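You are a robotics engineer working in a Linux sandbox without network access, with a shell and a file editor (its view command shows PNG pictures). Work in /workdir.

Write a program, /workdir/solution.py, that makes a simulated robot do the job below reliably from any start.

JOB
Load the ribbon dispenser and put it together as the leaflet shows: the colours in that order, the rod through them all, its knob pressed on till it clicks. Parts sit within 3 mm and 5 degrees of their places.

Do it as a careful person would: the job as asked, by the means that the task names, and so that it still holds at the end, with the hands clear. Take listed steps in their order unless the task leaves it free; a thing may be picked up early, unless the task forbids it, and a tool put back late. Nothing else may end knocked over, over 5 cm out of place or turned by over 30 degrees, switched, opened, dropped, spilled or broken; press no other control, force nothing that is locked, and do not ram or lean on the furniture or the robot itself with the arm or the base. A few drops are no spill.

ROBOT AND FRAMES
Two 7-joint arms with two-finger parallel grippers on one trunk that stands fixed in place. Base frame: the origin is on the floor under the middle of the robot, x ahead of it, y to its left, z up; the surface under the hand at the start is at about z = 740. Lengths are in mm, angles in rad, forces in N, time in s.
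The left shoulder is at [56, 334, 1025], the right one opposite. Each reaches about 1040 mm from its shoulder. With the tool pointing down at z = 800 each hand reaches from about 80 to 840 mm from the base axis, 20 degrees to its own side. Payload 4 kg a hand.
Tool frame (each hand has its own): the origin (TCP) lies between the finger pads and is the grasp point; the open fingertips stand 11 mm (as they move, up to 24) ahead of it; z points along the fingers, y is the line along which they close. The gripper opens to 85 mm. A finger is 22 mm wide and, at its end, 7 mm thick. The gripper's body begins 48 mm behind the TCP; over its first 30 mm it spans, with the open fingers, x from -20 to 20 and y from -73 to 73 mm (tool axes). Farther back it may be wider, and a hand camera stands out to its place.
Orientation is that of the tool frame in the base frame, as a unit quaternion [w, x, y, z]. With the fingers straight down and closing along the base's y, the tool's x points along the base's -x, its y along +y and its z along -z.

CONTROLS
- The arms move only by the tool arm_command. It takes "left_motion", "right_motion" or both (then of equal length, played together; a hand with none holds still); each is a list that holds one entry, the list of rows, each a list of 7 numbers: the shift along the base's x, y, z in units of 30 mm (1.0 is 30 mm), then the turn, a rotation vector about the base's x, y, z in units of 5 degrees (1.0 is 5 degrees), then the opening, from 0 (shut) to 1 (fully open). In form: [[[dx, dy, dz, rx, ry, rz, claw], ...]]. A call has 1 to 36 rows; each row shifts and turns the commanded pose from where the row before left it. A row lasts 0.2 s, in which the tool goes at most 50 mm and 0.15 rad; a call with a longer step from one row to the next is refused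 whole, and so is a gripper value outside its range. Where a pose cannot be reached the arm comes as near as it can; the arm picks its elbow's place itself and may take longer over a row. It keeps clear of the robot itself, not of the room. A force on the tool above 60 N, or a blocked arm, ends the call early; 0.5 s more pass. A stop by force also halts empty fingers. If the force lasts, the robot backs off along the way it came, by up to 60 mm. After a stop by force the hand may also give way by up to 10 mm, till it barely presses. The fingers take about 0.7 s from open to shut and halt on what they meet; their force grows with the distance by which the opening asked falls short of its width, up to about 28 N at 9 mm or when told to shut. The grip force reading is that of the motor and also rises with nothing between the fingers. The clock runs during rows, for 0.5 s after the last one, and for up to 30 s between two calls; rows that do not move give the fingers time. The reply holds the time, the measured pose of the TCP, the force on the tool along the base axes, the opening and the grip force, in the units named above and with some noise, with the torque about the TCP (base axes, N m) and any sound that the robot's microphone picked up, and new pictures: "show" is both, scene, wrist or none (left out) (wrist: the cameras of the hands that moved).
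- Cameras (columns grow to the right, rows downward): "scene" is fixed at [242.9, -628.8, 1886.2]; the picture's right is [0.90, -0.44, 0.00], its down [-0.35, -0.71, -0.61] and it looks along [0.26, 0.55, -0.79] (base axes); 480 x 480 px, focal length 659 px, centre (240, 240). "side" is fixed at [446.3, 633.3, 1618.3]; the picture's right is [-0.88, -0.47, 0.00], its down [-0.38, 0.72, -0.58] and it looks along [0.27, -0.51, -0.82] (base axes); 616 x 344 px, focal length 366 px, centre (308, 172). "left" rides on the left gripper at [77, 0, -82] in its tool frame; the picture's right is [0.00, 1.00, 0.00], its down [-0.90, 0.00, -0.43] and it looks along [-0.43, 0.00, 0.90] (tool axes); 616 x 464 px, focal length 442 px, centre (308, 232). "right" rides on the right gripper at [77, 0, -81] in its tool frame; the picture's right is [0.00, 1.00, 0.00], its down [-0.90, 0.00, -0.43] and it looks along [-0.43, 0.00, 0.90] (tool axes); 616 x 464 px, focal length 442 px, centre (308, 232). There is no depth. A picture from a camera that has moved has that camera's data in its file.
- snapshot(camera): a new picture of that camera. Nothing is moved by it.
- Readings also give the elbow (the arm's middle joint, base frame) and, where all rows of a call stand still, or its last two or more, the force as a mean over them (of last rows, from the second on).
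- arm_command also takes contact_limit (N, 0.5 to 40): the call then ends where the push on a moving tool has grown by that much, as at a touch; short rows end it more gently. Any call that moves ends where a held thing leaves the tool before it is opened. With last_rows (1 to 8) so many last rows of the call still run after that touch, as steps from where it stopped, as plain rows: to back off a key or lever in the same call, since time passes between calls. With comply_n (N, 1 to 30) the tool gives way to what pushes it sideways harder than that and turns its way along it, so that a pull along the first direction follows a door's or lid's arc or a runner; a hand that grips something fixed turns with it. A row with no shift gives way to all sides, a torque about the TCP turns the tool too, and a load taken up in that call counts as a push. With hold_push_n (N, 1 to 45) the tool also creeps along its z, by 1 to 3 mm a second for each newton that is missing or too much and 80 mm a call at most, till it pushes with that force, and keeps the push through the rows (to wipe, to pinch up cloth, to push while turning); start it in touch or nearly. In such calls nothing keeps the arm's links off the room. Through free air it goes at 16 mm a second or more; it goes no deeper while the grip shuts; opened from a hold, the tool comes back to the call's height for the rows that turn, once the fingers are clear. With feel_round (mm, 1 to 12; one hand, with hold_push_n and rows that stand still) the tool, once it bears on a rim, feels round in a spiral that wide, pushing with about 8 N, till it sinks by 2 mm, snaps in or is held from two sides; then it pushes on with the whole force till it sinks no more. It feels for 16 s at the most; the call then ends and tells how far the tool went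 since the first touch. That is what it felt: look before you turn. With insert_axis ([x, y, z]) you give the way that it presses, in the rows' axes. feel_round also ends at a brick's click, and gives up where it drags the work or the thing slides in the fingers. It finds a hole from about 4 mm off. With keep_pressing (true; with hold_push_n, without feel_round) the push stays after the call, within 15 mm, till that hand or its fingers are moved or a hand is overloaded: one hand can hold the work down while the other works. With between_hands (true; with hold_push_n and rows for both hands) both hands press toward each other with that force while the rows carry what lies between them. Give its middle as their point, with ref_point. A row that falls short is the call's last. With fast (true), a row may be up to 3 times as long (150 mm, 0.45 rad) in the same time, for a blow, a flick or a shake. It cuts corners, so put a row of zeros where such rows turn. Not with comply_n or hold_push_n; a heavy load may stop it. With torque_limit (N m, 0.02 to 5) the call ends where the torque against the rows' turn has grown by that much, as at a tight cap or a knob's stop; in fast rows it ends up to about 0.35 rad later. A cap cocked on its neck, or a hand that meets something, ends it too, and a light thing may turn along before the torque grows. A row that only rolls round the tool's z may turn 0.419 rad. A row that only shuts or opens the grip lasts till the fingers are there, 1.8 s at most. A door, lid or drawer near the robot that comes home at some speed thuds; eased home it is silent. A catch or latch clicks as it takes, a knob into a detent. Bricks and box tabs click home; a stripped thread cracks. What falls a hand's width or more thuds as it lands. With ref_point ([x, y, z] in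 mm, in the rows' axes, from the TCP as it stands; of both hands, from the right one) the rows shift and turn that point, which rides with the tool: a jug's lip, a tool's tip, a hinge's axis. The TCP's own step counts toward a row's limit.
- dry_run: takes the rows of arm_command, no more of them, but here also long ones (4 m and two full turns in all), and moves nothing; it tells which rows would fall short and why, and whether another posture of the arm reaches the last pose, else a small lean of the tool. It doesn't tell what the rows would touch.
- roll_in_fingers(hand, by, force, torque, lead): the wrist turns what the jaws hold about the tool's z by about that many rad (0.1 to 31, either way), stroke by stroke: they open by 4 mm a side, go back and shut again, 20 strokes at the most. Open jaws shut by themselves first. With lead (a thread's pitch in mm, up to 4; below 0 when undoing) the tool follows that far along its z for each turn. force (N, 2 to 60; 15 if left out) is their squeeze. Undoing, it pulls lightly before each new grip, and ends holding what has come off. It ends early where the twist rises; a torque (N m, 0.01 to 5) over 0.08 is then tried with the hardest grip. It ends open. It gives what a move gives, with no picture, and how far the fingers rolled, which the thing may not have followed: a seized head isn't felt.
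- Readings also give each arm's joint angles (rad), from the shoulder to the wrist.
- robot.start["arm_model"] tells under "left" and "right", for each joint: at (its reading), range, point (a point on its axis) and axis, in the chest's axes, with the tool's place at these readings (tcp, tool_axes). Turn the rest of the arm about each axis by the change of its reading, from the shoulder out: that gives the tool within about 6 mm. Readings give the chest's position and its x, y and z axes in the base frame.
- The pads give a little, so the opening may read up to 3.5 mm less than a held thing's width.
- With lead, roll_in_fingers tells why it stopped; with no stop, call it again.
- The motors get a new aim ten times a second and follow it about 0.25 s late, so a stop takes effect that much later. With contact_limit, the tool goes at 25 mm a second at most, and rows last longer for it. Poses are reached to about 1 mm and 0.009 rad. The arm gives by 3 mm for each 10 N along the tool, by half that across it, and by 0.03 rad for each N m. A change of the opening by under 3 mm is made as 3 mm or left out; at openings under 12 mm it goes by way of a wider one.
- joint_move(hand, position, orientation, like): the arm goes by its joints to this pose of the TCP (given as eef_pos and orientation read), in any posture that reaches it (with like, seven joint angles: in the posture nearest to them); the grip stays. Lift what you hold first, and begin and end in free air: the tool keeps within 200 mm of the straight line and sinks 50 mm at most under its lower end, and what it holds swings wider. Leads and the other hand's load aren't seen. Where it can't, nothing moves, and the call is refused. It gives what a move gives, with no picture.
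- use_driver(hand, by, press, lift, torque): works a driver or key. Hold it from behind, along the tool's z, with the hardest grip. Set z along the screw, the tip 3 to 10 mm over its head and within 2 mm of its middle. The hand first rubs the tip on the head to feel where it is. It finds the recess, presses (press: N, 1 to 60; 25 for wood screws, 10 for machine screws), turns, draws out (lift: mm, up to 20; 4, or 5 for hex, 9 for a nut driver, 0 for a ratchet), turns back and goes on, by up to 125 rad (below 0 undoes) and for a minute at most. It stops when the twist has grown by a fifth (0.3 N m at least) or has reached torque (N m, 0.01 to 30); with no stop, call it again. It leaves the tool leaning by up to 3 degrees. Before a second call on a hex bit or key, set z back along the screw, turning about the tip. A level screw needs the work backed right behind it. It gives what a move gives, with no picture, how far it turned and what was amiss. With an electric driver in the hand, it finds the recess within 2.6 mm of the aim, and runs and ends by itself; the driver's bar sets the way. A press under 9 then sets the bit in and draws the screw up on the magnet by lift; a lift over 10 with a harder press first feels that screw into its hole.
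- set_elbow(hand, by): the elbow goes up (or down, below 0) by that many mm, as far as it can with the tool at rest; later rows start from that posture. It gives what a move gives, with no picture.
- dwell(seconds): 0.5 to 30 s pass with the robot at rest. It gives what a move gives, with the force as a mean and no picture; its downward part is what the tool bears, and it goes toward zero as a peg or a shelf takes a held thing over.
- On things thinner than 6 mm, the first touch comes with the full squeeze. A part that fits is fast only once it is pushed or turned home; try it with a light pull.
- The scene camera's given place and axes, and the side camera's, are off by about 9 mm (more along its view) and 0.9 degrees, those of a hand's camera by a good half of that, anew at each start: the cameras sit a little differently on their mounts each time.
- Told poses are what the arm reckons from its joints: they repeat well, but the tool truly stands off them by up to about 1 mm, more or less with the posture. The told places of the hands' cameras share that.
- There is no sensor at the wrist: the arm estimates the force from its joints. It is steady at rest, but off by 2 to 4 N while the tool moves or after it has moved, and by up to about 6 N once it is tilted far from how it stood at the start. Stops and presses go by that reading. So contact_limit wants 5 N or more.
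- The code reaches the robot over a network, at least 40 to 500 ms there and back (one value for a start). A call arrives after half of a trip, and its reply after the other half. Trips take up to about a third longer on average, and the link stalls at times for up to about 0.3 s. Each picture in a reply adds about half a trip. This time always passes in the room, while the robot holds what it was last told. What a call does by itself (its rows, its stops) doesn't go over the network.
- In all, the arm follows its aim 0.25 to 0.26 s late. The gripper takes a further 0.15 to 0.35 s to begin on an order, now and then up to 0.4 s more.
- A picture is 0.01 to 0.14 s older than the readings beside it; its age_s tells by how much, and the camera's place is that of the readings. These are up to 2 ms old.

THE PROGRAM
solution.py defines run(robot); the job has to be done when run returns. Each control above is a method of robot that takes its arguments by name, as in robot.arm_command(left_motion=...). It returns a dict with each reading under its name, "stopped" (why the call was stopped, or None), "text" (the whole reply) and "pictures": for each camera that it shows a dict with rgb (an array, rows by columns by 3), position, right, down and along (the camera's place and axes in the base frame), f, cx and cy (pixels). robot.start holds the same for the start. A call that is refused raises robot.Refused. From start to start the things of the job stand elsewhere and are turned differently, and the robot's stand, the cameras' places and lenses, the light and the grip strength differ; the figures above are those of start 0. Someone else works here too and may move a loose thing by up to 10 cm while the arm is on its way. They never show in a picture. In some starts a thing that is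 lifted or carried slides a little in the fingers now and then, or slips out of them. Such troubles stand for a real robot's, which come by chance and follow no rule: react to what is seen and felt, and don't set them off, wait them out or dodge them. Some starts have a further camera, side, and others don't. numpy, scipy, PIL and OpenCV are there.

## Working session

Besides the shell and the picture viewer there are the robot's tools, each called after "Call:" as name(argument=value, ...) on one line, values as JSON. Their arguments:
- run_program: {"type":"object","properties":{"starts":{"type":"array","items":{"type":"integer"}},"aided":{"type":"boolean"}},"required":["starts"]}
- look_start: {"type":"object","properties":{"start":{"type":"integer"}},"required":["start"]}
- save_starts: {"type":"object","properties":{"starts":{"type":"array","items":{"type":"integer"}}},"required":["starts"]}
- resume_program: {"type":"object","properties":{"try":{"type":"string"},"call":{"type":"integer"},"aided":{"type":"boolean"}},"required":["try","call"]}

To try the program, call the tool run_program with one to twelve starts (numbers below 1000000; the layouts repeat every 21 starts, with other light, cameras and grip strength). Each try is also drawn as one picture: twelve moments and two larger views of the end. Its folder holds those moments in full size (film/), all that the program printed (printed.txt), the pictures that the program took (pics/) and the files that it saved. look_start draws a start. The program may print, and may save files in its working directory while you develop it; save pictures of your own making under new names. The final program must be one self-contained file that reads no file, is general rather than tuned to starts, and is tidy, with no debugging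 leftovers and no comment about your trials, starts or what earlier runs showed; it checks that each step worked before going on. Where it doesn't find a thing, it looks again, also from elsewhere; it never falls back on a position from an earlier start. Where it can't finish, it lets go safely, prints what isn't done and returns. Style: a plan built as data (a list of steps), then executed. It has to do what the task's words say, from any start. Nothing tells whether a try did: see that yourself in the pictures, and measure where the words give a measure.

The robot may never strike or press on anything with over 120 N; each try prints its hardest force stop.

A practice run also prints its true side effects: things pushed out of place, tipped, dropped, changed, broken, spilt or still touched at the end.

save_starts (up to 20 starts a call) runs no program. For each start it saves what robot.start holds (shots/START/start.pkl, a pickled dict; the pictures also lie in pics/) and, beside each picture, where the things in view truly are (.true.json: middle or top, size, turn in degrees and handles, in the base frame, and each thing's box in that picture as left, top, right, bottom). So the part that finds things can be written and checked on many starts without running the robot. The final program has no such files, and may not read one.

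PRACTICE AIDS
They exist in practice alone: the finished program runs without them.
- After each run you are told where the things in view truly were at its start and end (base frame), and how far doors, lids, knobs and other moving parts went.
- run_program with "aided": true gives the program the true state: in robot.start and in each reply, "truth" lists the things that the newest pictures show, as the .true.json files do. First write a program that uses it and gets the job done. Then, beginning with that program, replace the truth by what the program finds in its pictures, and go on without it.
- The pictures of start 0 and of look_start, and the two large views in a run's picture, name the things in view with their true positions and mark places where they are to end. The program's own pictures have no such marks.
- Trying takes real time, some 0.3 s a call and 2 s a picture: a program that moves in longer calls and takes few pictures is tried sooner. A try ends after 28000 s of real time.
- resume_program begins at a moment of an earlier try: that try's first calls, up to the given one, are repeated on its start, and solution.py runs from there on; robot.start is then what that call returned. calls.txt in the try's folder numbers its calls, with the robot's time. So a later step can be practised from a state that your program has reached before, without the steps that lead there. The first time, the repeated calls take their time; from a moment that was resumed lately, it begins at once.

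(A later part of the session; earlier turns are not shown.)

```bash
cd /workdir; ls; wc -l src/*.py; cat src/a_geom.py src/b_shape.py
```

```text
C
L
build.py
dev.py
devhook.py
devtools.py
ed.py
leaf.py
montage.py
old
pics
runs
score.py
shots
solution.py
src
src_023
src_024
src_027
src_030
src_031
start0
stats.py
sv.py
t1.py
t2.py
t3.py
t4.py
t5.py
t6.py
t7.py
t8.py
t_col.py
t_find.py
t_grips.py
t_w.py
tab.py
v
x.py
x1.py
x_leaf.py
   83 src/a_geom.py
  272 src/b_shape.py
  266 src/c_vision.py
  182 src/d_hand.py
  107 src/e_parts.py
  607 src/f_job.py
   52 src/g_plan.py
 1569 total
"""Load the ribbon dispenser and put it together as its leaflet shows.

Every part is found by fitting its edges to the hand cameras' pictures.  The job is a
list of steps (see make_plan); each one is done, checked by eye and, if need be, repeated.
Lengths are in mm, angles in degrees unless said otherwise, poses are 4 x 4 matrices.
"""
from contextlib import suppress
from dataclasses import dataclass, field
from functools import cache, cached_property, partial
from itertools import pairwise, permutations, product, starmap

import cv2
import numpy as np
from scipy.optimize import linear_sum_assignment
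from scipy.spatial.transform import Rotation

# ---------------------------------------------------------------- poses

X, Y, Z = np.eye(3)
SAME = np.eye(4)
SIDES = (1, -1)
TABLE = 740.0


def shift(*offset):
    pose = np.eye(4)
    pose[:3, 3] = np.ravel(offset)
    return pose


def nudge(six):
    """The pose of a shift (mm) and a rotation vector (rad)."""
    pose = shift(six[:3])
    pose[:3, :3] = Rotation.from_rotvec(six[3:]).as_matrix()
    return pose


def turn(axis, degrees):
    return nudge(np.r_[0, 0, 0, np.radians(degrees) * axis])


def flat(x, y, z, yaw=0):
    return shift(x, y, z) @ turn(Z, yaw)


def inv(pose):
    return np.linalg.inv(pose)


def about(pivot, motion):
    """A motion that is given in the pivot's axes."""
    return pivot @ motion @ inv(pivot)


def place(pose, points):
    return np.asarray(points, float) @ pose[:3, :3].T + pose[:3, 3]


def unit(vectors):
    return vectors / np.maximum(np.linalg.norm(vectors, axis=-1, keepdims=True), 1e-9)


def heading(pose):
    """How far the pose's y axis is turned about the vertical."""
    return np.degrees(np.arctan2(-pose[0, 1], pose[1, 1]))


def rotation(pose):
    return np.degrees(Rotation.from_matrix(pose[:3, :3]).as_rotvec())


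def distance(pose, other):
    return np.linalg.norm(pose[:3, 3] - other[:3, 3])


def steps(half_range, step):
    return np.arange(-(half_range // step), half_range // step + 1) * step


def grid(half_range, step, rise=0):
    return np.array(list(product(steps(half_range, step), steps(half_range, step), steps(rise, step))), float)


# ---------------------------------------------------------------- shapes
# A part's x points to the dispenser's back, its y to the left, its z up.

class Shape:
    """The edges that a camera sees of a thing, and the convex solids that hide what is behind."""

    def __init__(self, spacing=2.5):
        self.spacing = spacing
        self.edges = []     # points, their directions, their lighter sides (zero if not known)
        self.tubes = []     # points on the axis, the axis, the radii there, the taper
        self.solids = []    # outward normals and their distances
        self.corners = []   # of the solids that are blocks
        self.paint = []     # points that show its colour

    def shares(self, length):
        count = max(2, round(length / self.spacing))
        return (np.arange(count)[:, None] + 0.5) / count

    @staticmethod
    def spokes(axis, count):
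        angles = (np.arange(count)[:, None] + 0.5) * 2 * np.pi / count
        return np.cos(angles) * X + np.sin(angles) * np.cross(axis, X)

    def line(self, *corners, lighter=0):
        for a, b in pairwise(np.array(corners, float)):
            points = a + self.shares(np.linalg.norm(b - a)) * (b - a)
            self.edges.append((points, 0 * points + unit(b - a), 0 * points + lighter))

    def rectangle(self, centre, half_x, half_y, inward=0):
        for side, (across, along) in product(SIDES, permutations((half_x * X, half_y * Y))):
            self.line(centre + side * across - along, centre + side * across + along, lighter=-inward * side * unit(across))

    def ring(self, centre, axis, radius, outward=0, lighter=0):
        spokes = self.spokes(axis, max(12, round(2 * np.pi * radius / self.spacing)))
        self.edges.append((centre + radius * spokes, np.cross(axis, spokes), outward * spokes + lighter))

    def block(self, a, b):
        self.solids.append((np.vstack([np.eye(3), -np.eye(3)]), np.r_[np.maximum(a, b), -np.minimum(a, b)]))
        self.corners += product(*zip(a, b))

    def drum(self, a, b, radius):
        axis = unit(np.subtract(b, a))
        spokes = self.spokes(axis, 24)
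        self.solids.append((np.vstack([spokes, axis, -axis]), np.r_[spokes @ a + 0.99 * radius, axis @ b, -axis @ a]))

    def lathe(self, axis, profile, origin=(0, 0, 0), rims=True):
        """A turned solid, given by pairs of a distance along the axis and a radius."""
        for (a, from_radius), (b, to_radius) in pairwise(profile):
            if b > a:
                self.drum(origin + a * axis, origin + b * axis, min(from_radius, to_radius))
            if b > a + 3:
                shares, growth = self.shares(b - a), to_radius - from_radius
                self.tubes.append((origin + (a + shares * (b - a)) * axis, axis, from_radius + shares * growth, growth / (b - a)))
        for at, radius in profile * rims:
            self.ring(origin + at * axis, axis, radius)

    def include(self, other, at):
        self.edges += [(points + at, *rest) for points, *rest in other.edges]
        self.tubes += [(centres + at, *rest) for centres, *rest in other.tubes]
        self.solids += [(normals, limits + normals @ at) for normals, limits in other.solids]

    @cached_property
    def points(self):
        return self.outline(1000 * unit(X + Z))[0]

    @cached_property
    def middle(self):
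        return self.points.mean(0)

    @cached_property
    def ends(self):
        return np.outer([self.points[:, 1].min(), self.points[:, 1].max()], Y)

    def outline(self, eye):
        """Edge points, their directions and their lighter sides, as seen from the eye."""
        pieces = list(self.edges)
        for centres, axis, radii, taper in self.tubes:
            to_eye = eye - centres[0]
            along = to_eye @ axis
            to_eye -= along * axis
            sine = (radii[0, 0] + taper * along) / np.linalg.norm(to_eye)
            for side in SIDES * int(abs(sine) < 1):
                spoke = sine * unit(to_eye) + side * np.sqrt(1 - sine ** 2) * np.cross(axis, unit(to_eye))
                pieces.append((centres + radii * spoke, 0 * centres + axis + taper * spoke, 0 * centres))
        return [np.vstack(column) for column in zip(*pieces)]

    def cover(self, points, eye):
        """The share of the way from each point to the eye at which it leaves the solids; zero if it meets none."""
        shares = np.zeros(len(points))
        for normals, limits in self.solids:
            rate = (eye - points) @ normals.T + 1e-9
            crossing = (limits - 0.2 - points @ normals.T) / rate
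            enters = np.where(rate < 0, crossing, 0).max(1, initial=0)
            leaves = np.where(rate > 0, crossing, 1).min(1, initial=1)
            shares = np.maximum(shares, leaves * (enters < leaves))
        return shares


def fingertip(opening):
    """How far the fingertips stand ahead of the TCP."""
    return np.interp(opening, [0, 9, 25, 38, 51, 68, 85], [25, 24.7, 23.5, 22, 19.9, 16.3, 11.7])


@cache
def finger_solids(opening):
    shape, inner, tip = Shape(), opening / 2, fingertip(opening)
    for side in SIDES:
        for width, near, far, short in ((11.5, -0.5, 7, 1), (13.5, 6, 14.5, 9), (19.5, 6, 46, 32)):
            shape.block((-width, side * (inner + near), -60), (width, side * (inner + far), tip - short))
    return shape


@cache
def hand_points(opening):
    """Points all over the underside of the fingers, the gripper's body and its camera."""
    inner, tip = opening / 2, fingertip(opening)
    finger = ((0, 0, 12), (8, 0, 12), (16, 9, 14), (22, 36, 15), (32, 45, 20))
    points = [(share * width, side * (inner + out), tip - back)
              for (out, back, width), side, share in product(finger, SIDES, steps(1, 0.5))]
    slabs = (((20, 70), 0, -54), ((42, 42), 0, -78), ((24, 24), 77, -66))
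    return np.vstack([points, *[grid(1, 0.25) * (*size, 0) + (x, 0, z) for size, x, z in slabs]])


@cache
def open_finger_edges():
    shape = Shape(1.2)
    for side in SIDES:
        pad, seam, back = side * 42.45, side * 43.8, side * 48.9
        shape.line((11.8, seam, 7), (11.8, seam, -23), lighter=side * Y)
        shape.line((11.8, back, -3), (11.8, back, -23), lighter=-side * Y)
        for z in (8, -25.6):
            shape.line((11.8, seam, z), (11.8, back, z), lighter=Z)
        shape.line((6, pad, 11.7), (-6, pad, 11.7), lighter=Z)
        shape.line((-10.2, pad, 6), (-10.2, pad, -14), lighter=-X)
    return shape


HALF_DEPTH, HALF_LENGTH, INSIDE = 46, 114, 102      # the frame's outer sizes and its walls' inner faces
FLOOR, AXLE, WALL_TOP, PEG_TOP = 11, 40, 77, 84     # heights in the frame
GROOVE, PEG, PITCH = 37, 108, 34                    # middles of the grooves and the pegs; from pocket to pocket
PLATE_END, GUIDE_HEIGHT, PANEL_HEIGHT = 106.5, 35.7, 65.3
REEL_RADIUS, ROD_LENGTH = 28.7, 241
STANDS = [shift(x, y, 37.3) for x in (-75.3, 17) for y in (-65, 0, 65)]     # the reels' places on their rack


def frame_shape():
    shape, near, far = Shape(), GROOVE - 2.5, GROOVE + 2.5
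    shape.block((-HALF_DEPTH, -HALF_LENGTH, 0), (HALF_DEPTH, HALF_LENGTH, FLOOR))
    for end in SIDES:
        inner, peg, outer, face = end * INSIDE, end * PEG, end * HALF_LENGTH, end * HALF_DEPTH
        shape.line((face, -INSIDE, FLOOR), (face, INSIDE, FLOOR))
        shape.line((face, -HALF_LENGTH, 0), (face, HALF_LENGTH, 0))
        shape.block((-near, inner, 0), (near, outer, WALL_TOP))
        shape.block((-HALF_DEPTH, peg, 0), (HALF_DEPTH, outer, WALL_TOP))
        shape.line((-near, inner, WALL_TOP), (near, inner, WALL_TOP))
        shape.lathe(Z, [(WALL_TOP, 2.9), (PEG_TOP - 2, 2.9)], (0, peg, 0), rims=False)
        shape.ring((0, peg, WALL_TOP), Z, 2.9, outward=1)
        for z in (0, WALL_TOP):
            shape.line((-HALF_DEPTH, outer, z), (HALF_DEPTH, outer, z))
        for y in (inner, outer):
            shape.ring((0, y, AXLE), Y, 5.15, outward=1)
        for side in SIDES:
            x, a, b = side * HALF_DEPTH, side * near, side * far
            shape.block((b, inner, 0), (x, outer, WALL_TOP))
            shape.line((x, outer, 0), (x, outer, WALL_TOP), (x, inner, WALL_TOP), (x, inner, FLOOR))
            shape.line((x, inner, WALL_TOP), (b, inner, WALL_TOP))
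            shape.line((a, peg, WALL_TOP), (a, inner, WALL_TOP), (a, inner, FLOOR), lighter=-side * X)
            shape.line((b, peg, WALL_TOP), (b, inner, WALL_TOP), (b, inner, FLOOR), lighter=side * X)
            shape.line((a, peg, WALL_TOP), (b, peg, WALL_TOP), lighter=end * Y)
    for y in steps(INSIDE, PITCH):
        shape.block((-26.7, max(y - 7, -INSIDE), 0), (26.7, min(y + 7, INSIDE), 28.5))
        for side in SIDES:
            if abs(y + 7 * side) < INSIDE:
                shape.line((-25, y + 7 * side, 28.5), (25, y + 7 * side, 28.5), lighter=-side * Y)
            if abs(y) < INSIDE:
                shape.line((26.7 * side, y - 5, 28.5), (26.7 * side, y + 5, 28.5))
    return shape


def reel_shape():
    shape = Shape()
    shape.lathe(Y, [(-7.5, 27.5), (7.5, 27.5)], rims=False)
    for side in SIDES:
        inner, outer = 7.5 * side * Y, 9.15 * side * Y
        shape.drum(inner, outer, REEL_RADIUS)
        shape.ring(outer, Y, REEL_RADIUS)
        for radius in (27.5, REEL_RADIUS):
            shape.ring(inner, Y, radius, lighter=side * Y)
        for radius, outward in ((23.7, 1), (12.8, -1), (7.5, 1)):
            shape.ring(outer, Y, radius, outward)
    for radius, y in ((18, -9.3), (27.6, -4), (27.6, 0), (27.6, 4), (18, 9.3)):
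        shape.paint += list(radius * shape.spokes(Y, 40) + y * Y)
    return shape


def rod_shape():
    """Its origin is the shoulder of the head."""
    shape = Shape(2)
    shape.lathe(Y, [(-20, 9), (-18, 11), (-2, 11)])
    shape.lathe(Y, [(-2, 11), (0, 9), (0, 4.6), (ROD_LENGTH - 6, 4.6), (ROD_LENGTH, 1.4)], rims=False)
    shape.ring(ROD_LENGTH * Y, Y, 1.4)
    for radius, y in ((11.1, -10), (4.7, 40), (4.7, 90), (4.7, 140), (4.7, 190)):
        shape.paint += list(radius * shape.spokes(Y, 16) + y * Y)
    return shape


def knob_shape():
    """Its origin is the mouth of the hole."""
    shape = Shape(1.5)
    shape.lathe(Y, [(0, 10.6), (18, 10.6), (20, 8.8)])
    shape.ring(0 * Y, Y, 4.6, outward=1)
    for radius, y in ((6, -0.1), (10.7, 6), (10.7, 13), (5, 20.1)):
        shape.paint += list(radius * shape.spokes(Y, 24) + y * Y)
    return shape


def plate_shape(height, notch=0):
    shape, low = Shape(), height - notch
    shape.block((-2, -PLATE_END, 0), (2, PLATE_END, low))
    cuts = [PITCH * (k - 2.5) + side * 9 for k in range(6 if notch else 0) for side in (-1, 1)]
    corners = []
    for a, b in np.reshape([-PLATE_END, *cuts, PLATE_END], (-1, 2)):
        shape.block((-2, a, 0), (2, b, height))
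        corners += [(a, low), (a, height), (b, height), (b, low)]
        for y in (a, b):
            shape.line((-2, y, height), (2, y, height))
    corners = [(-PLATE_END, 0), *corners[1:-1], (PLATE_END, 0), (-PLATE_END, 0)]
    for side in SIDES:
        shape.line(*[(2 * side, y, z) for y, z in corners])
        shape.line((-2, side * PLATE_END, 0), (2, side * PLATE_END, 0))
        shape.paint += [(2.1 * side, y, z) for y, z in product(steps(100, 10), (0.3 * low, 0.7 * low))]
    return shape


def lid_shape():
    """The sheet is clear and its rim looks like the frame's, so the handle gets the most points."""
    shape = Shape(3)
    shape.rectangle((0, 0, 2.8), HALF_DEPTH, 114.4, inward=1)
    for end in SIDES:
        shape.ring((0, end * PEG, 2.8), Z, 3.4, outward=1)
    shape.spacing = 1
    shape.lathe(Z, [(3, 7.8), (19, 7.8)])
    shape.lathe(Z, [(19, 11), (25.5, 11)])
    shape.paint += list(6 * shape.spokes(Z, 24) + 25.6 * Z)
    return shape


def slab_shape(half_depth, half_length):
    shape = Shape(4)
    shape.block((-half_depth, -half_length, 0), (half_depth, half_length, 7.3))
    for z in (0, 7.3):
        shape.rectangle((0, 0, z), half_depth, half_length)
    return shape


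def board_shape():
    """With the holders of the rod and the guide, and the room under the lid."""
    shape = slab_shape(130, 140)
    shape.block((33, -113, 0), (122, 113, 19.5))
    for side in SIDES:
        shape.block((-66, 62 * side, 0), (-43, 74 * side, 24))
        shape.block((-13, 45 * side, 0), (3, 59 * side, 17))
    return shape


def rack_shape():
    shape = slab_shape(125, 109.6)
    for stand, side in product(STANDS, SIDES):
        shape.rectangle((stand[0, 3] + 21.1 * side, stand[1, 3], 13), 2.75, 12)
    return shape
```

```bash
cd /workdir; cat src/c_vision.py src/d_hand.py
```

```text
# ---------------------------------------------------------------- seeing

def slack(mm, degrees):
    """How far a pose may be off, along and about three axes."""
    return np.r_[np.broadcast_to(mm, 3), np.radians(np.broadcast_to(degrees, 3))]


MOUNT = shift(77, 0, -81.3) @ turn(Y, -25.5) @ turn(Z, 90)
MOUNT_SLACK = slack((5, 5, 10), 0.7)
RESTING, HELD, LOOSE = slack((4, 4, 0.3), (0.04, 0.04, 3)), slack((4, 4, 0.1), (0.03, 0.03, 3)), slack(4, 2)
SIGHTED, ON_AXLE = slack(4, (0.5, 0.5, 3)), slack((0.5, 4, 0.2), 0.1)
IN_GROOVES = slack((0.2, 1.5, 4), (2, 0.2, 0.1))


@dataclass(eq=False)
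class Body:
    """A shape at a pose.  It slides in its pivot's xy plane and turns about the pivot's z axis."""
    shape: Shape
    pose: np.ndarray = None
    pivot: np.ndarray = field(default_factory=SAME.copy)
    seen: int = 0           # edge points that the last fit expected in view
    match: float = 0.0      # the share of them that it found

    def cover(self, points, eye):
        back = inv(self.pose)
        return self.shape.cover(place(back, points), place(back, eye))

    def level_pivot(self):
        self.pivot = inv(self.pose) @ shift(self.pose[:3, 3])

    def turn_step(self, step):
        """The turn about its pivot that moves its farthest edge by the step."""
        points = place(inv(self.pivot), self.shape.points)
        return np.degrees(step / np.linalg.norm(points[:, :2], axis=1).max())


def sample(image, pixels):
    pixels = np.asarray(pixels, np.float32)
    return cv2.remap(image, pixels[..., 0], pixels[..., 1], cv2.INTER_LINEAR, borderMode=cv2.BORDER_REPLICATE)


class View:
    """A hand camera's picture with the pose that it was taken from."""

    def __init__(self, picture, opening, mount):
        told = shift(picture["position"])
        axes = np.array([picture["right"], picture["down"], picture["along"]]).T
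        told[:3, :3] = Rotation.from_matrix(axes).as_matrix()
        self.tool = told @ inv(MOUNT)
        self.camera = self.tool @ mount
        self.fingers = [Body(finger_solids(round(float(opening))), self.tool)]
        self.f = picture["f"]
        self.centre = np.array([picture["cx"], picture["cy"]]) - 0.5
        self.image = cv2.GaussianBlur(np.asarray(picture["rgb"], np.float32), (0, 0), 0.7)
        self.size = np.array(self.image.shape[1::-1])
        colours = self.image[::4, ::4].reshape(-1, 3)
        self.white = colours[colours.min(1) >= np.percentile(colours.min(1), 92)].mean(0)

    def pixels(self, points):
        local = place(inv(self.camera), points)
        return local[..., :2] / np.maximum(local[..., 2:], 1) * self.f + self.centre

    def tints(self, colours):
        """Hue, saturation and value of rows of colours."""
        return np.moveaxis(cv2.cvtColor(np.float32(colours / self.white), cv2.COLOR_RGB2HSV), 2, 0)

    def shows(self, points, bodies):
        """Which points lie in the picture with none of the bodies in front of them."""
        pixels = self.pixels(points)
        clear = np.all((pixels > 3) & (pixels < self.size - 4), axis=1)
        for body in bodies:
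            clear[clear] = body.cover(points[clear], self.camera[:3, 3]) == 0
        return clear

    def edges(self, pose, points, tangents, lighter):
        """Where edge points fall, the way across them and whether it leads to their lighter side."""
        start, ahead, aside = (self.pixels(place(pose, points + 0.1 * step)) for step in (0, tangents, lighter))
        across = unit(ahead - start)[:, ::-1] * [1, -1]
        return start, across, np.sum(unit(aside - start) * across, 1)

    @cached_property
    def edge_maps(self):
        """How near each pixel is to an edge: 16 maps by the way it gets lighter, 8 by its direction alone.

        What chance would give, and the picture's rim, count as nothing.
        """
        gx, gy = (cv2.Sobel(self.image, cv2.CV_32F, k, 1 - k, scale=1 / 8) for k in (1, 0))
        maps = np.zeros((24, *gx.shape[:2]), np.float32)
        disc = cv2.getStructuringElement(cv2.MORPH_ELLIPSE, (7, 7))
        for k, angle in enumerate(np.arange(8) * np.pi / 8):
            across, along = gx * np.cos(angle) + gy * np.sin(angle), gy * np.cos(angle) - gx * np.sin(angle)
            size = np.clip((np.linalg.norm(across, axis=2) - 1.5 * np.linalg.norm(along, axis=2) - 2) / 14, 0, 1)
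            for at, side in ((k, across.sum(2) > 0), (k + 8, across.sum(2) <= 0)):
                maps[at] = cv2.GaussianBlur(cv2.dilate(np.float32(size * side), disc), (0, 0), 1.8)
            maps[k + 16] = np.maximum(maps[k], maps[k + 8])
        for layer in maps:
            layer -= 0.15 + 0.5 * cv2.blur(layer, (41, 41))
        maps[:, [0, -1], :] = maps[:, :, [0, -1]] = 0
        return maps

    def colour_map(self, has_colour):
        """Where the picture has a colour, but for its rim and the fingers."""
        found = cv2.blur(np.float32(has_colour(*self.tints(cv2.blur(self.image, (3, 3))))), (5, 5))
        for corners in np.reshape(self.fingers[0].shape.corners, (-1, 8, 3)):
            cv2.fillConvexPoly(found, cv2.convexHull(np.int32(self.pixels(place(self.tool, corners)))), 0)
        found[[0, -1], :] = found[:, [0, -1]] = 0
        return found


def glance(view, maps, layers, points, shifts):
    """The mean of the maps' layers where the points fall, for each shift of them."""
    local = np.float32(place(inv(view.camera), points)) + np.float32(shifts @ view.camera[:3, :3])[:, None]
    scale = view.f / np.maximum(local[..., 2], 1)
    u, v = (np.clip(local[..., k] * scale + np.float32(view.centre[k] + 0.5), 0, view.size[k] - 1) for k in (0, 1))
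    return maps[layers, v.astype(int), u.astype(int)].sum(1) / max(len(points), 1)


def likeness(view, shape, pose, shifts, screens=None):
    """How well the picture's edges agree with the shape at each shift of the pose."""
    eye = place(inv(pose), view.camera[:3, 3])
    outline = [column[::1 + len(column) // 500] for column in shape.outline(eye)]
    shown = shape.cover(outline[0], eye) == 0
    if screens is not None:
        shown &= view.shows(place(pose, outline[0]), [*screens, *view.fingers])
    outline = [column[shown] for column in outline]
    _, across, side = view.edges(pose, *outline)
    layers = np.round(np.arctan2(across[:, 1], across[:, 0]) * 8 / np.pi).astype(int)
    layers = np.where(abs(side) > 0.3, (layers + 8 * (side < 0)) % 16, 16 + layers % 8)
    return glance(view, view.edge_maps, layers, place(pose, outline[0]), shifts)


def with_colour(views, has_colour):
    """A measure of likeness that also asks for a colour on the shape's paint."""
    maps = {view: view.colour_map(has_colour)[None] for view in views}

    def measure(view, shape, pose, shifts):
        paint = place(pose, shape.paint)
        shares = glance(view, maps[view], 0, paint[view.shows(paint, [Body(shape, pose)])], shifts)
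        scores, enough = shares / 2 - 1, shares > 0.35
        if enough.any():
            scores[enough] += 1 + likeness(view, shape, pose, shifts[enough])
        return scores
    return measure


def search(views, shape, poses, shifts, keep=1, apart=12, measure=likeness):
    """The likeliest of the poses, each tried at each of the shifts."""
    scores = np.array([sum(measure(view, shape, pose, shifts) for view in views) for pose in poses])
    spots = np.float32([pose[:3, 3] for pose in poses])[:, None] + np.float32(shifts)
    found = []
    while len(found) < keep and scores.max() > -0.5:
        at = np.unravel_index(scores.argmax(), scores.shape)
        found.append(shift(shifts[at[1]]) @ poses[at[0]])
        scores[np.linalg.norm(spots - spots[at], axis=2) < apart] = -1
    return found


class Trace:
    """A body's visible edge points in one view, each with the picture's edges across it."""

    def __init__(self, view, body, screens, reach):
        outline = body.shape.outline(place(inv(body.pose), view.camera[:3, 3]))
        shown = view.shows(place(body.pose, outline[0]), screens)
        self.points = outline[0][shown]
        if not shown.any():
            return
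        self.start, self.across, side = view.edges(body.pose, *[column[shown] for column in outline])
        ticks, along = steps(reach + 2, 1), self.across[:, None, ::-1] * [1, -1]
        line = self.start[:, None] + ticks[:, None] * self.across[:, None]
        profile = sum(sample(view.image, line + k * along) for k in (-1.3, 0, 1.3)) / 3
        slope = (profile[:, 2:] - profile[:, :-2]) / 2
        size = np.linalg.norm(slope, axis=2)
        size[np.sign(slope.sum(2)) * side[:, None] < -0.3] = 0
        before, here, after = size[:, :-2], size[:, 1:-1], size[:, 2:]
        peak = (here > before) & (here >= after) & (here > 3.5)
        self.at = ticks[2:-2] + np.where(peak, (after - before) / np.maximum(4 * here - 2 * before - 2 * after, 1e-6), 0)
        self.strength = np.where(peak, np.sqrt(np.minimum(here, 40) / 40), 0)

    def pull(self, view, pose, width):
        """Each point's distance from its likeliest edge, its weight and the distance's gradient."""
        local = place(inv(view.camera) @ pose, self.points)
        pixels = local[:, :2] / local[:, 2:] * view.f + view.centre
        gaps = np.sum((pixels - self.start) * self.across, 1)[:, None] - self.at
        best = np.argmax(self.strength / (1 + (gaps / width) ** 2), 1)[:, None]
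        gap = np.take_along_axis(gaps, best, 1)[:, 0]
        weight = np.take_along_axis(self.strength, best, 1)[:, 0] / (1 + (gap / width) ** 2) ** 2
        gradient = np.c_[self.across, -np.sum(self.across * local[:, :2], 1) / local[:, 2]] * view.f / local[:, 2:]
        return gap, weight, gradient


def fit(views, body, freedom, screens=()):
    """Move a body, within the slack that freedom gives it, till its edges lie on those in the pictures."""
    pivot, back = body.pose @ body.pivot, inv(body.pivot)
    state, stiffness = np.zeros(6), 1 / freedom ** 2
    for reach, width in ((7, 4.2), (7, 2.5), (4, 1.4), (3, 0.8)):
        traces = [Trace(view, body, [body, *screens, *view.fingers], reach) for view in views]
        for _ in range(5):
            normal, pull, seen, found = np.diag(stiffness), stiffness * state, 0, 0
            for view, trace in zip(views, traces):
                if len(trace.points):
                    gap, weight, gradient = trace.pull(view, body.pose, width)
                    own = gradient @ (inv(view.camera) @ body.pose @ body.pivot)[:3, :3]
                    rows = np.c_[own, np.cross(place(back, trace.points), own)]
                    weighted = rows.T * weight / width ** 2
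                    normal, pull = normal + weighted @ rows, pull + weighted @ gap
                    seen, found = seen + len(gap), found + np.sum((abs(gap) < 1.2) & (weight > 0))
            state -= np.linalg.solve(normal, pull)
            body.pose = pivot @ nudge(state) @ back
    body.seen, body.match = seen, found / max(seen, 30)


def fit_best(views, body, guesses, freedom, screens=(), needed=0.6, doubt=0):
    """Fit a body from each guess, with some doubt for each mm from the first.  It takes the best pose, if good enough."""
    trials = [Body(body.shape, pose, body.pivot) for pose in guesses]
    for trial in trials:
        fit(views, trial, freedom, screens)
    middle = body.shape.middle
    best = max(trials, key=lambda trial: trial.match - doubt * np.linalg.norm(place(trial.pose - guesses[0], middle)))
    body.seen, body.match = best.seen, best.match
    if best.match >= needed:
        body.pose = best.pose
    return best.match >= needed


def track(views, body, freedom, screens=(), span=10, swing=6, rise=0, ways=(SAME,), needed=0.6):
    """Refit a body that may have slid by the span, turned by the swing or in one of the ways, and left its plane by the rise."""
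    view, pivot = views[0], body.pose @ body.pivot
    step = 3.5 * distance(pivot, view.camera) / view.f
    poses = [about(pivot, turn(Z, angle)) @ body.pose @ way for angle, way in product(steps(swing, body.turn_step(step)), ways)]
    shifts = grid(span, step, rise) @ pivot[:3, :3].T
    guesses = search(views, body.shape, poses, shifts, min(len(ways) + 1, 8), 4 * step, partial(likeness, screens=screens))
    return fit_best(views, body, [body.pose, *guesses], freedom, screens, needed, 0.1 / max(span, 10))


def tumbles(shape, pose, play):
    """The pose turned, propped up at one end and rolled over; the play gives a limit and a step for each."""
    middle = shift(shape.middle)
    level = flat(*(pose @ middle)[:3, 3], heading(pose))
    return [about(level, turn(Z, yaw) @ turn(X, pitch)) @ pose @ about(middle, turn(Y, roll))
            for yaw, pitch, roll in product(*starmap(steps, play))]


def find_mount(views):
    """How a camera sits on its hand, going by the open fingers in the mean of its pictures; None if unsure."""
    view = views[0]
    view.image, view.fingers = np.mean([each.image for each in views], axis=0), []
    fingers = Body(open_finger_edges(), view.tool, MOUNT)
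    shifts = grid(13, 0.8, 13) * [1, 1, 2] @ view.camera[:3, :3].T
    if fit_best([view], fingers, search([view], fingers.shape, [view.tool], shifts, 4, 5), MOUNT_SLACK, needed=0.8):
        return inv(fingers.pose) @ view.camera
    return None


def colour_of(view, body, screens=()):
    """Hue, saturation and value of a body's paint; not numbers if too little of it shows."""
    points = place(body.pose, np.reshape(body.shape.paint, (-1, 3)))
    points = points[view.shows(points, [body, *screens, *view.fingers])]
    if len(points) < 10:
        return np.full(3, np.nan)
    return view.tints(np.median(sample(view.image, view.pixels(points)[None]), axis=1, keepdims=True)).ravel()


def hue_gap(hue, other):
    return abs((hue - other + 180) % 360 - 180)


# ---------------------------------------------------------------- the hands

UPRIGHT = np.diag([1.0, -1, -1, 1])         # fingers straight down, camera on the far side
PADS = shift(0, 0, 12) @ turn(X, 90)        # what is held can slide and turn only in this plane
UPPER_ARM, FOREARM, WRIST, REACH = 420.8, 314.4, 310, 720
CLEAR = TABLE + 130                         # an empty hand at this height passes over the work
HOVER = 70                                  # how far above a grip the hand stops to look


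class Trouble(Exception):
    """A step did not go as meant.  If it names a part, that part has to be looked for again."""

    def __init__(self, what, part=None):
        super().__init__(f"the {part.name} {what}" if part else what)
        self.part = part


def aim(point, yaw=0, lean=0, depth=0, aside=0):
    """The tool's pose with the point at (aside, 0, depth) in its own axes; a lean raises the camera."""
    return shift(point) @ turn(Z, yaw) @ turn(Y, -lean) @ UPRIGHT @ shift(-aside, 0, -depth)


def raised(pose, height):
    return shift(0, 0, max(0, height - pose[2, 3])) @ pose


def backed(pose, way):
    """The tool's pose, drawn upward by the way without leaving the plane between its pads."""
    return shift(way * unit(Z - pose[:3, 1] * pose[2, 1])) @ pose


class Hand:
    def __init__(self, robot, name):
        self.robot, self.name, self.reply = robot, name, robot.start
        self.side = 1 if name == "left" else -1
        self.shoulder = np.add(robot.start["chest position"], (60, 330 * self.side, 0))
        self.rest = aim((430, 350 * self.side, 1020))
        self.aim, self.claw = self.rest, 85     # the pose and the opening last asked for
        self.bias = np.zeros(3)                 # from the arm's own reading to the place told for its camera
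        self.mount = MOUNT                      # the camera's pose in the tool's axes
        self.whites = []                        # the lightest grey in each of its pictures
        self.load = self.hold = None            # the part in the fingers, and its pose in the tool's axes
        self.width = 0                          # of that part between the pads
        self.makeshift = False                  # whether the grip is only good for laying it out

    def read(self, what):
        return np.asarray(self.reply[f"{self.name}_{what}"], float)

    @property
    def tool(self):
        pose = shift(self.read("eef_pos") + self.bias)
        pose[:3, :3] = Rotation.from_quat(np.roll(self.read("orientation"), -1)).as_matrix()
        return pose

    def to_wrist(self, pose):
        return place(pose, -WRIST * Z) - self.shoulder

    def reaches(self, pose):
        wrist = self.to_wrist(pose)
        inward = -unit(wrist * [1, 1, 0]) @ pose[:3, 2]
        return 265 < np.linalg.norm(wrist) < REACH and abs(heading(pose @ UPRIGHT)) < 155 and inward < 0.6

    def comes_down_to(self, pose):
        """Whether the hand can get to the pose from above, its camera well off the table."""
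        return pose[2, 0] > -0.66 and pose[2, 2] < -0.5 and self.reaches(pose) and self.reaches(backed(pose, HOVER))

    def is_wound_up(self):
        """Whether the arm has drifted into a posture that leaves its rolling joints little room."""
        return np.any(abs(self.read("joint angles")[::2]) > (1.7, 1.2, 2.2, 2.9))

    def unwind(self):
        """Go to the rest pose, elbow up and the wrist's roll in the middle of its range."""
        self.move(raised(self.aim, CLEAR + 100), pressing=True)
        x, y, z = wrist = self.to_wrist(self.rest)
        span, bearing = np.linalg.norm(wrist), np.arctan2(y, x)
        elbow = np.pi - np.arccos((UPPER_ARM ** 2 + FOREARM ** 2 - span ** 2) / (2 * UPPER_ARM * FOREARM))
        lift = np.arccos(z / span) - np.arccos((UPPER_ARM ** 2 + span ** 2 - FOREARM ** 2) / (2 * UPPER_ARM * span))
        like = np.array([-self.side * bearing, lift, 0, elbow, 0, np.pi - lift - elbow, self.side * bearing])
        quaternion = np.roll(Rotation.from_matrix(self.rest[:3, :3]).as_quat(), 1)
        self.reply = self.robot.joint_move(hand=self.name, position=self.rest[:3, 3].tolist(),
                                           orientation=quaternion.tolist(), like=like.tolist())
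        self.aim = self.rest

    def path(self, start, goal, pace):
        """Poses on the straight way, which never rolls the wrist through its stop or leaves the arm's reach."""
        first, last = (heading(pose @ UPRIGHT) for pose in (start, goal))
        upright = turn(Z, -first) @ shift(-start[:3, 3]) @ start
        tilt = rotation(turn(Z, -last) @ goal @ inv(upright))
        count = int(max(distance(start, goal) / pace, (np.linalg.norm(tilt) + abs(last - first)) / (pace / 6))) + 1
        reach = max(REACH + 10, *(np.linalg.norm(self.to_wrist(pose)) for pose in (start, goal)))
        for share in np.arange(1, count) / count:
            spot = (1 - share) * start[:3, 3] + share * goal[:3, 3]
            pose = flat(*spot, first + share * (last - first)) @ turn(tilt, share) @ upright
            wrist = self.to_wrist(pose)
            yield shift(unit(wrist * [1, 1, 0]) * min(0, reach - np.linalg.norm(wrist))) @ pose
        yield goal

    def move(self, *goals, opening=None, pace=42, pause=0, pressing=False, **options):
        """Go through the goals, the pace being mm a row.  Tells whether a touch ended the way early."""
        self.claw = self.claw if opening is None else opening
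        poses = [self.aim]
        for goal in goals:
            poses += self.path(poses[-1], goal, pace)
        rows = [np.r_[(b - a)[:3, 3] / 30, rotation(b @ inv(a)) / 5, self.claw / 85].tolist()
                for a, b in pairwise(poses + poses[-1:] * pause)]
        for first in range(0, len(rows), 36):
            motion = {f"{self.name}_motion": [rows[first:first + 36]]}
            self.reply = self.robot.arm_command(**motion, show="none", **options)
            if self.reply["stopped"]:
                break
        stopped = self.reply["stopped"]
        self.aim = self.tool if stopped else poses[-1] if pressing else self.within_play(poses[-1])
        if self.load:
            self.load.pose = self.tool @ self.hold
            if self.read("opening") < self.width - 3:
                raise Trouble("slipped out of the fingers", self.forget_load())
        if not (options or pressing) and distance(self.tool, poses[-1]) > 8:
            raise Trouble(f"the {self.name} arm was held up: {stopped or 'out of reach'}")
        return bool(stopped)

    def within_play(self, pose):
        """The pose, brought as near to the measured one as the arm follows its aim."""
        tool = self.tool
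        return (shift(tool[:3, 3] + np.clip((pose - tool)[:3, 3], -0.8, 0.8))
                @ turn(np.clip(rotation(pose @ inv(tool)), -0.33, 0.33), 1) @ shift(-tool[:3, 3]) @ tool)

    def travel(self, goal, **options):
        """Go up, across, and down to the goal."""
        if not self.load and self.is_wound_up():
            self.unwind()
        height = CLEAR + 60 * bool(self.load)
        self.move(raised(self.aim, height), raised(goal, height), goal, **options)

    def grip(self, opening):
        self.move(opening=opening, pause=1, pressing=True)

    def take(self, part, grip):
        """Shut the fingers on a part, which squares it between the pads, and make sure that they have it."""
        self.width = part.width(grip)
        self.grip(0)
        if abs(self.read("opening") - self.width) > 2.5:
            self.grip(self.width + part.margin)
            raise Trouble("is not between the fingers", part)
        off = inv(self.tool @ PADS) @ part.pose @ grip @ PADS
        part.pose = self.tool @ about(PADS, flat(*off[:2, 3], 0, heading(off))) @ inv(grip)
        self.load = part
        self.note_hold()

    def note_hold(self):
        self.hold = inv(self.tool) @ self.load.pose
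        self.load.pivot = inv(self.hold) @ PADS

    def forget_load(self):
        part, self.load = self.load, None
        part.level_pivot()
        return part

    def release(self):
        self.grip(self.width + self.forget_load().margin)

    def view(self):
        picture = self.robot.snapshot(camera=self.name)["pictures"][self.name]
        view = View(picture, self.read("opening"), self.mount)
        self.whites.append(view.white)
        view.white = np.median(self.whites, axis=0)
        change = (view.tool - self.tool)[:3, 3]
        self.bias, self.aim = self.bias + change, shift(change) @ self.aim
        return view

    def look_at(self, point, span, lean=25):
        """A view of the point from the span away, with the lean changed as far as the reach calls for."""
        aside, _, depth = place(MOUNT, (0, -0.08 * span, span))
        poses = [raised(aim(point, 0, lean + more, depth, aside), CLEAR) for more in sorted(steps(44, 4), key=abs)]
        if not any(map(self.reaches, poses)):
            raise Trouble(f"the {self.name} camera cannot get there")
        self.travel(next(filter(self.reaches, poses)), opening=85)
        return self.view()

    def look_twice(self, point, leans=(44, -8), aside=0):
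        return [self.look_at(point + side * aside * Y, 285, lean) for lean, side in zip(leans, SIDES)]
```

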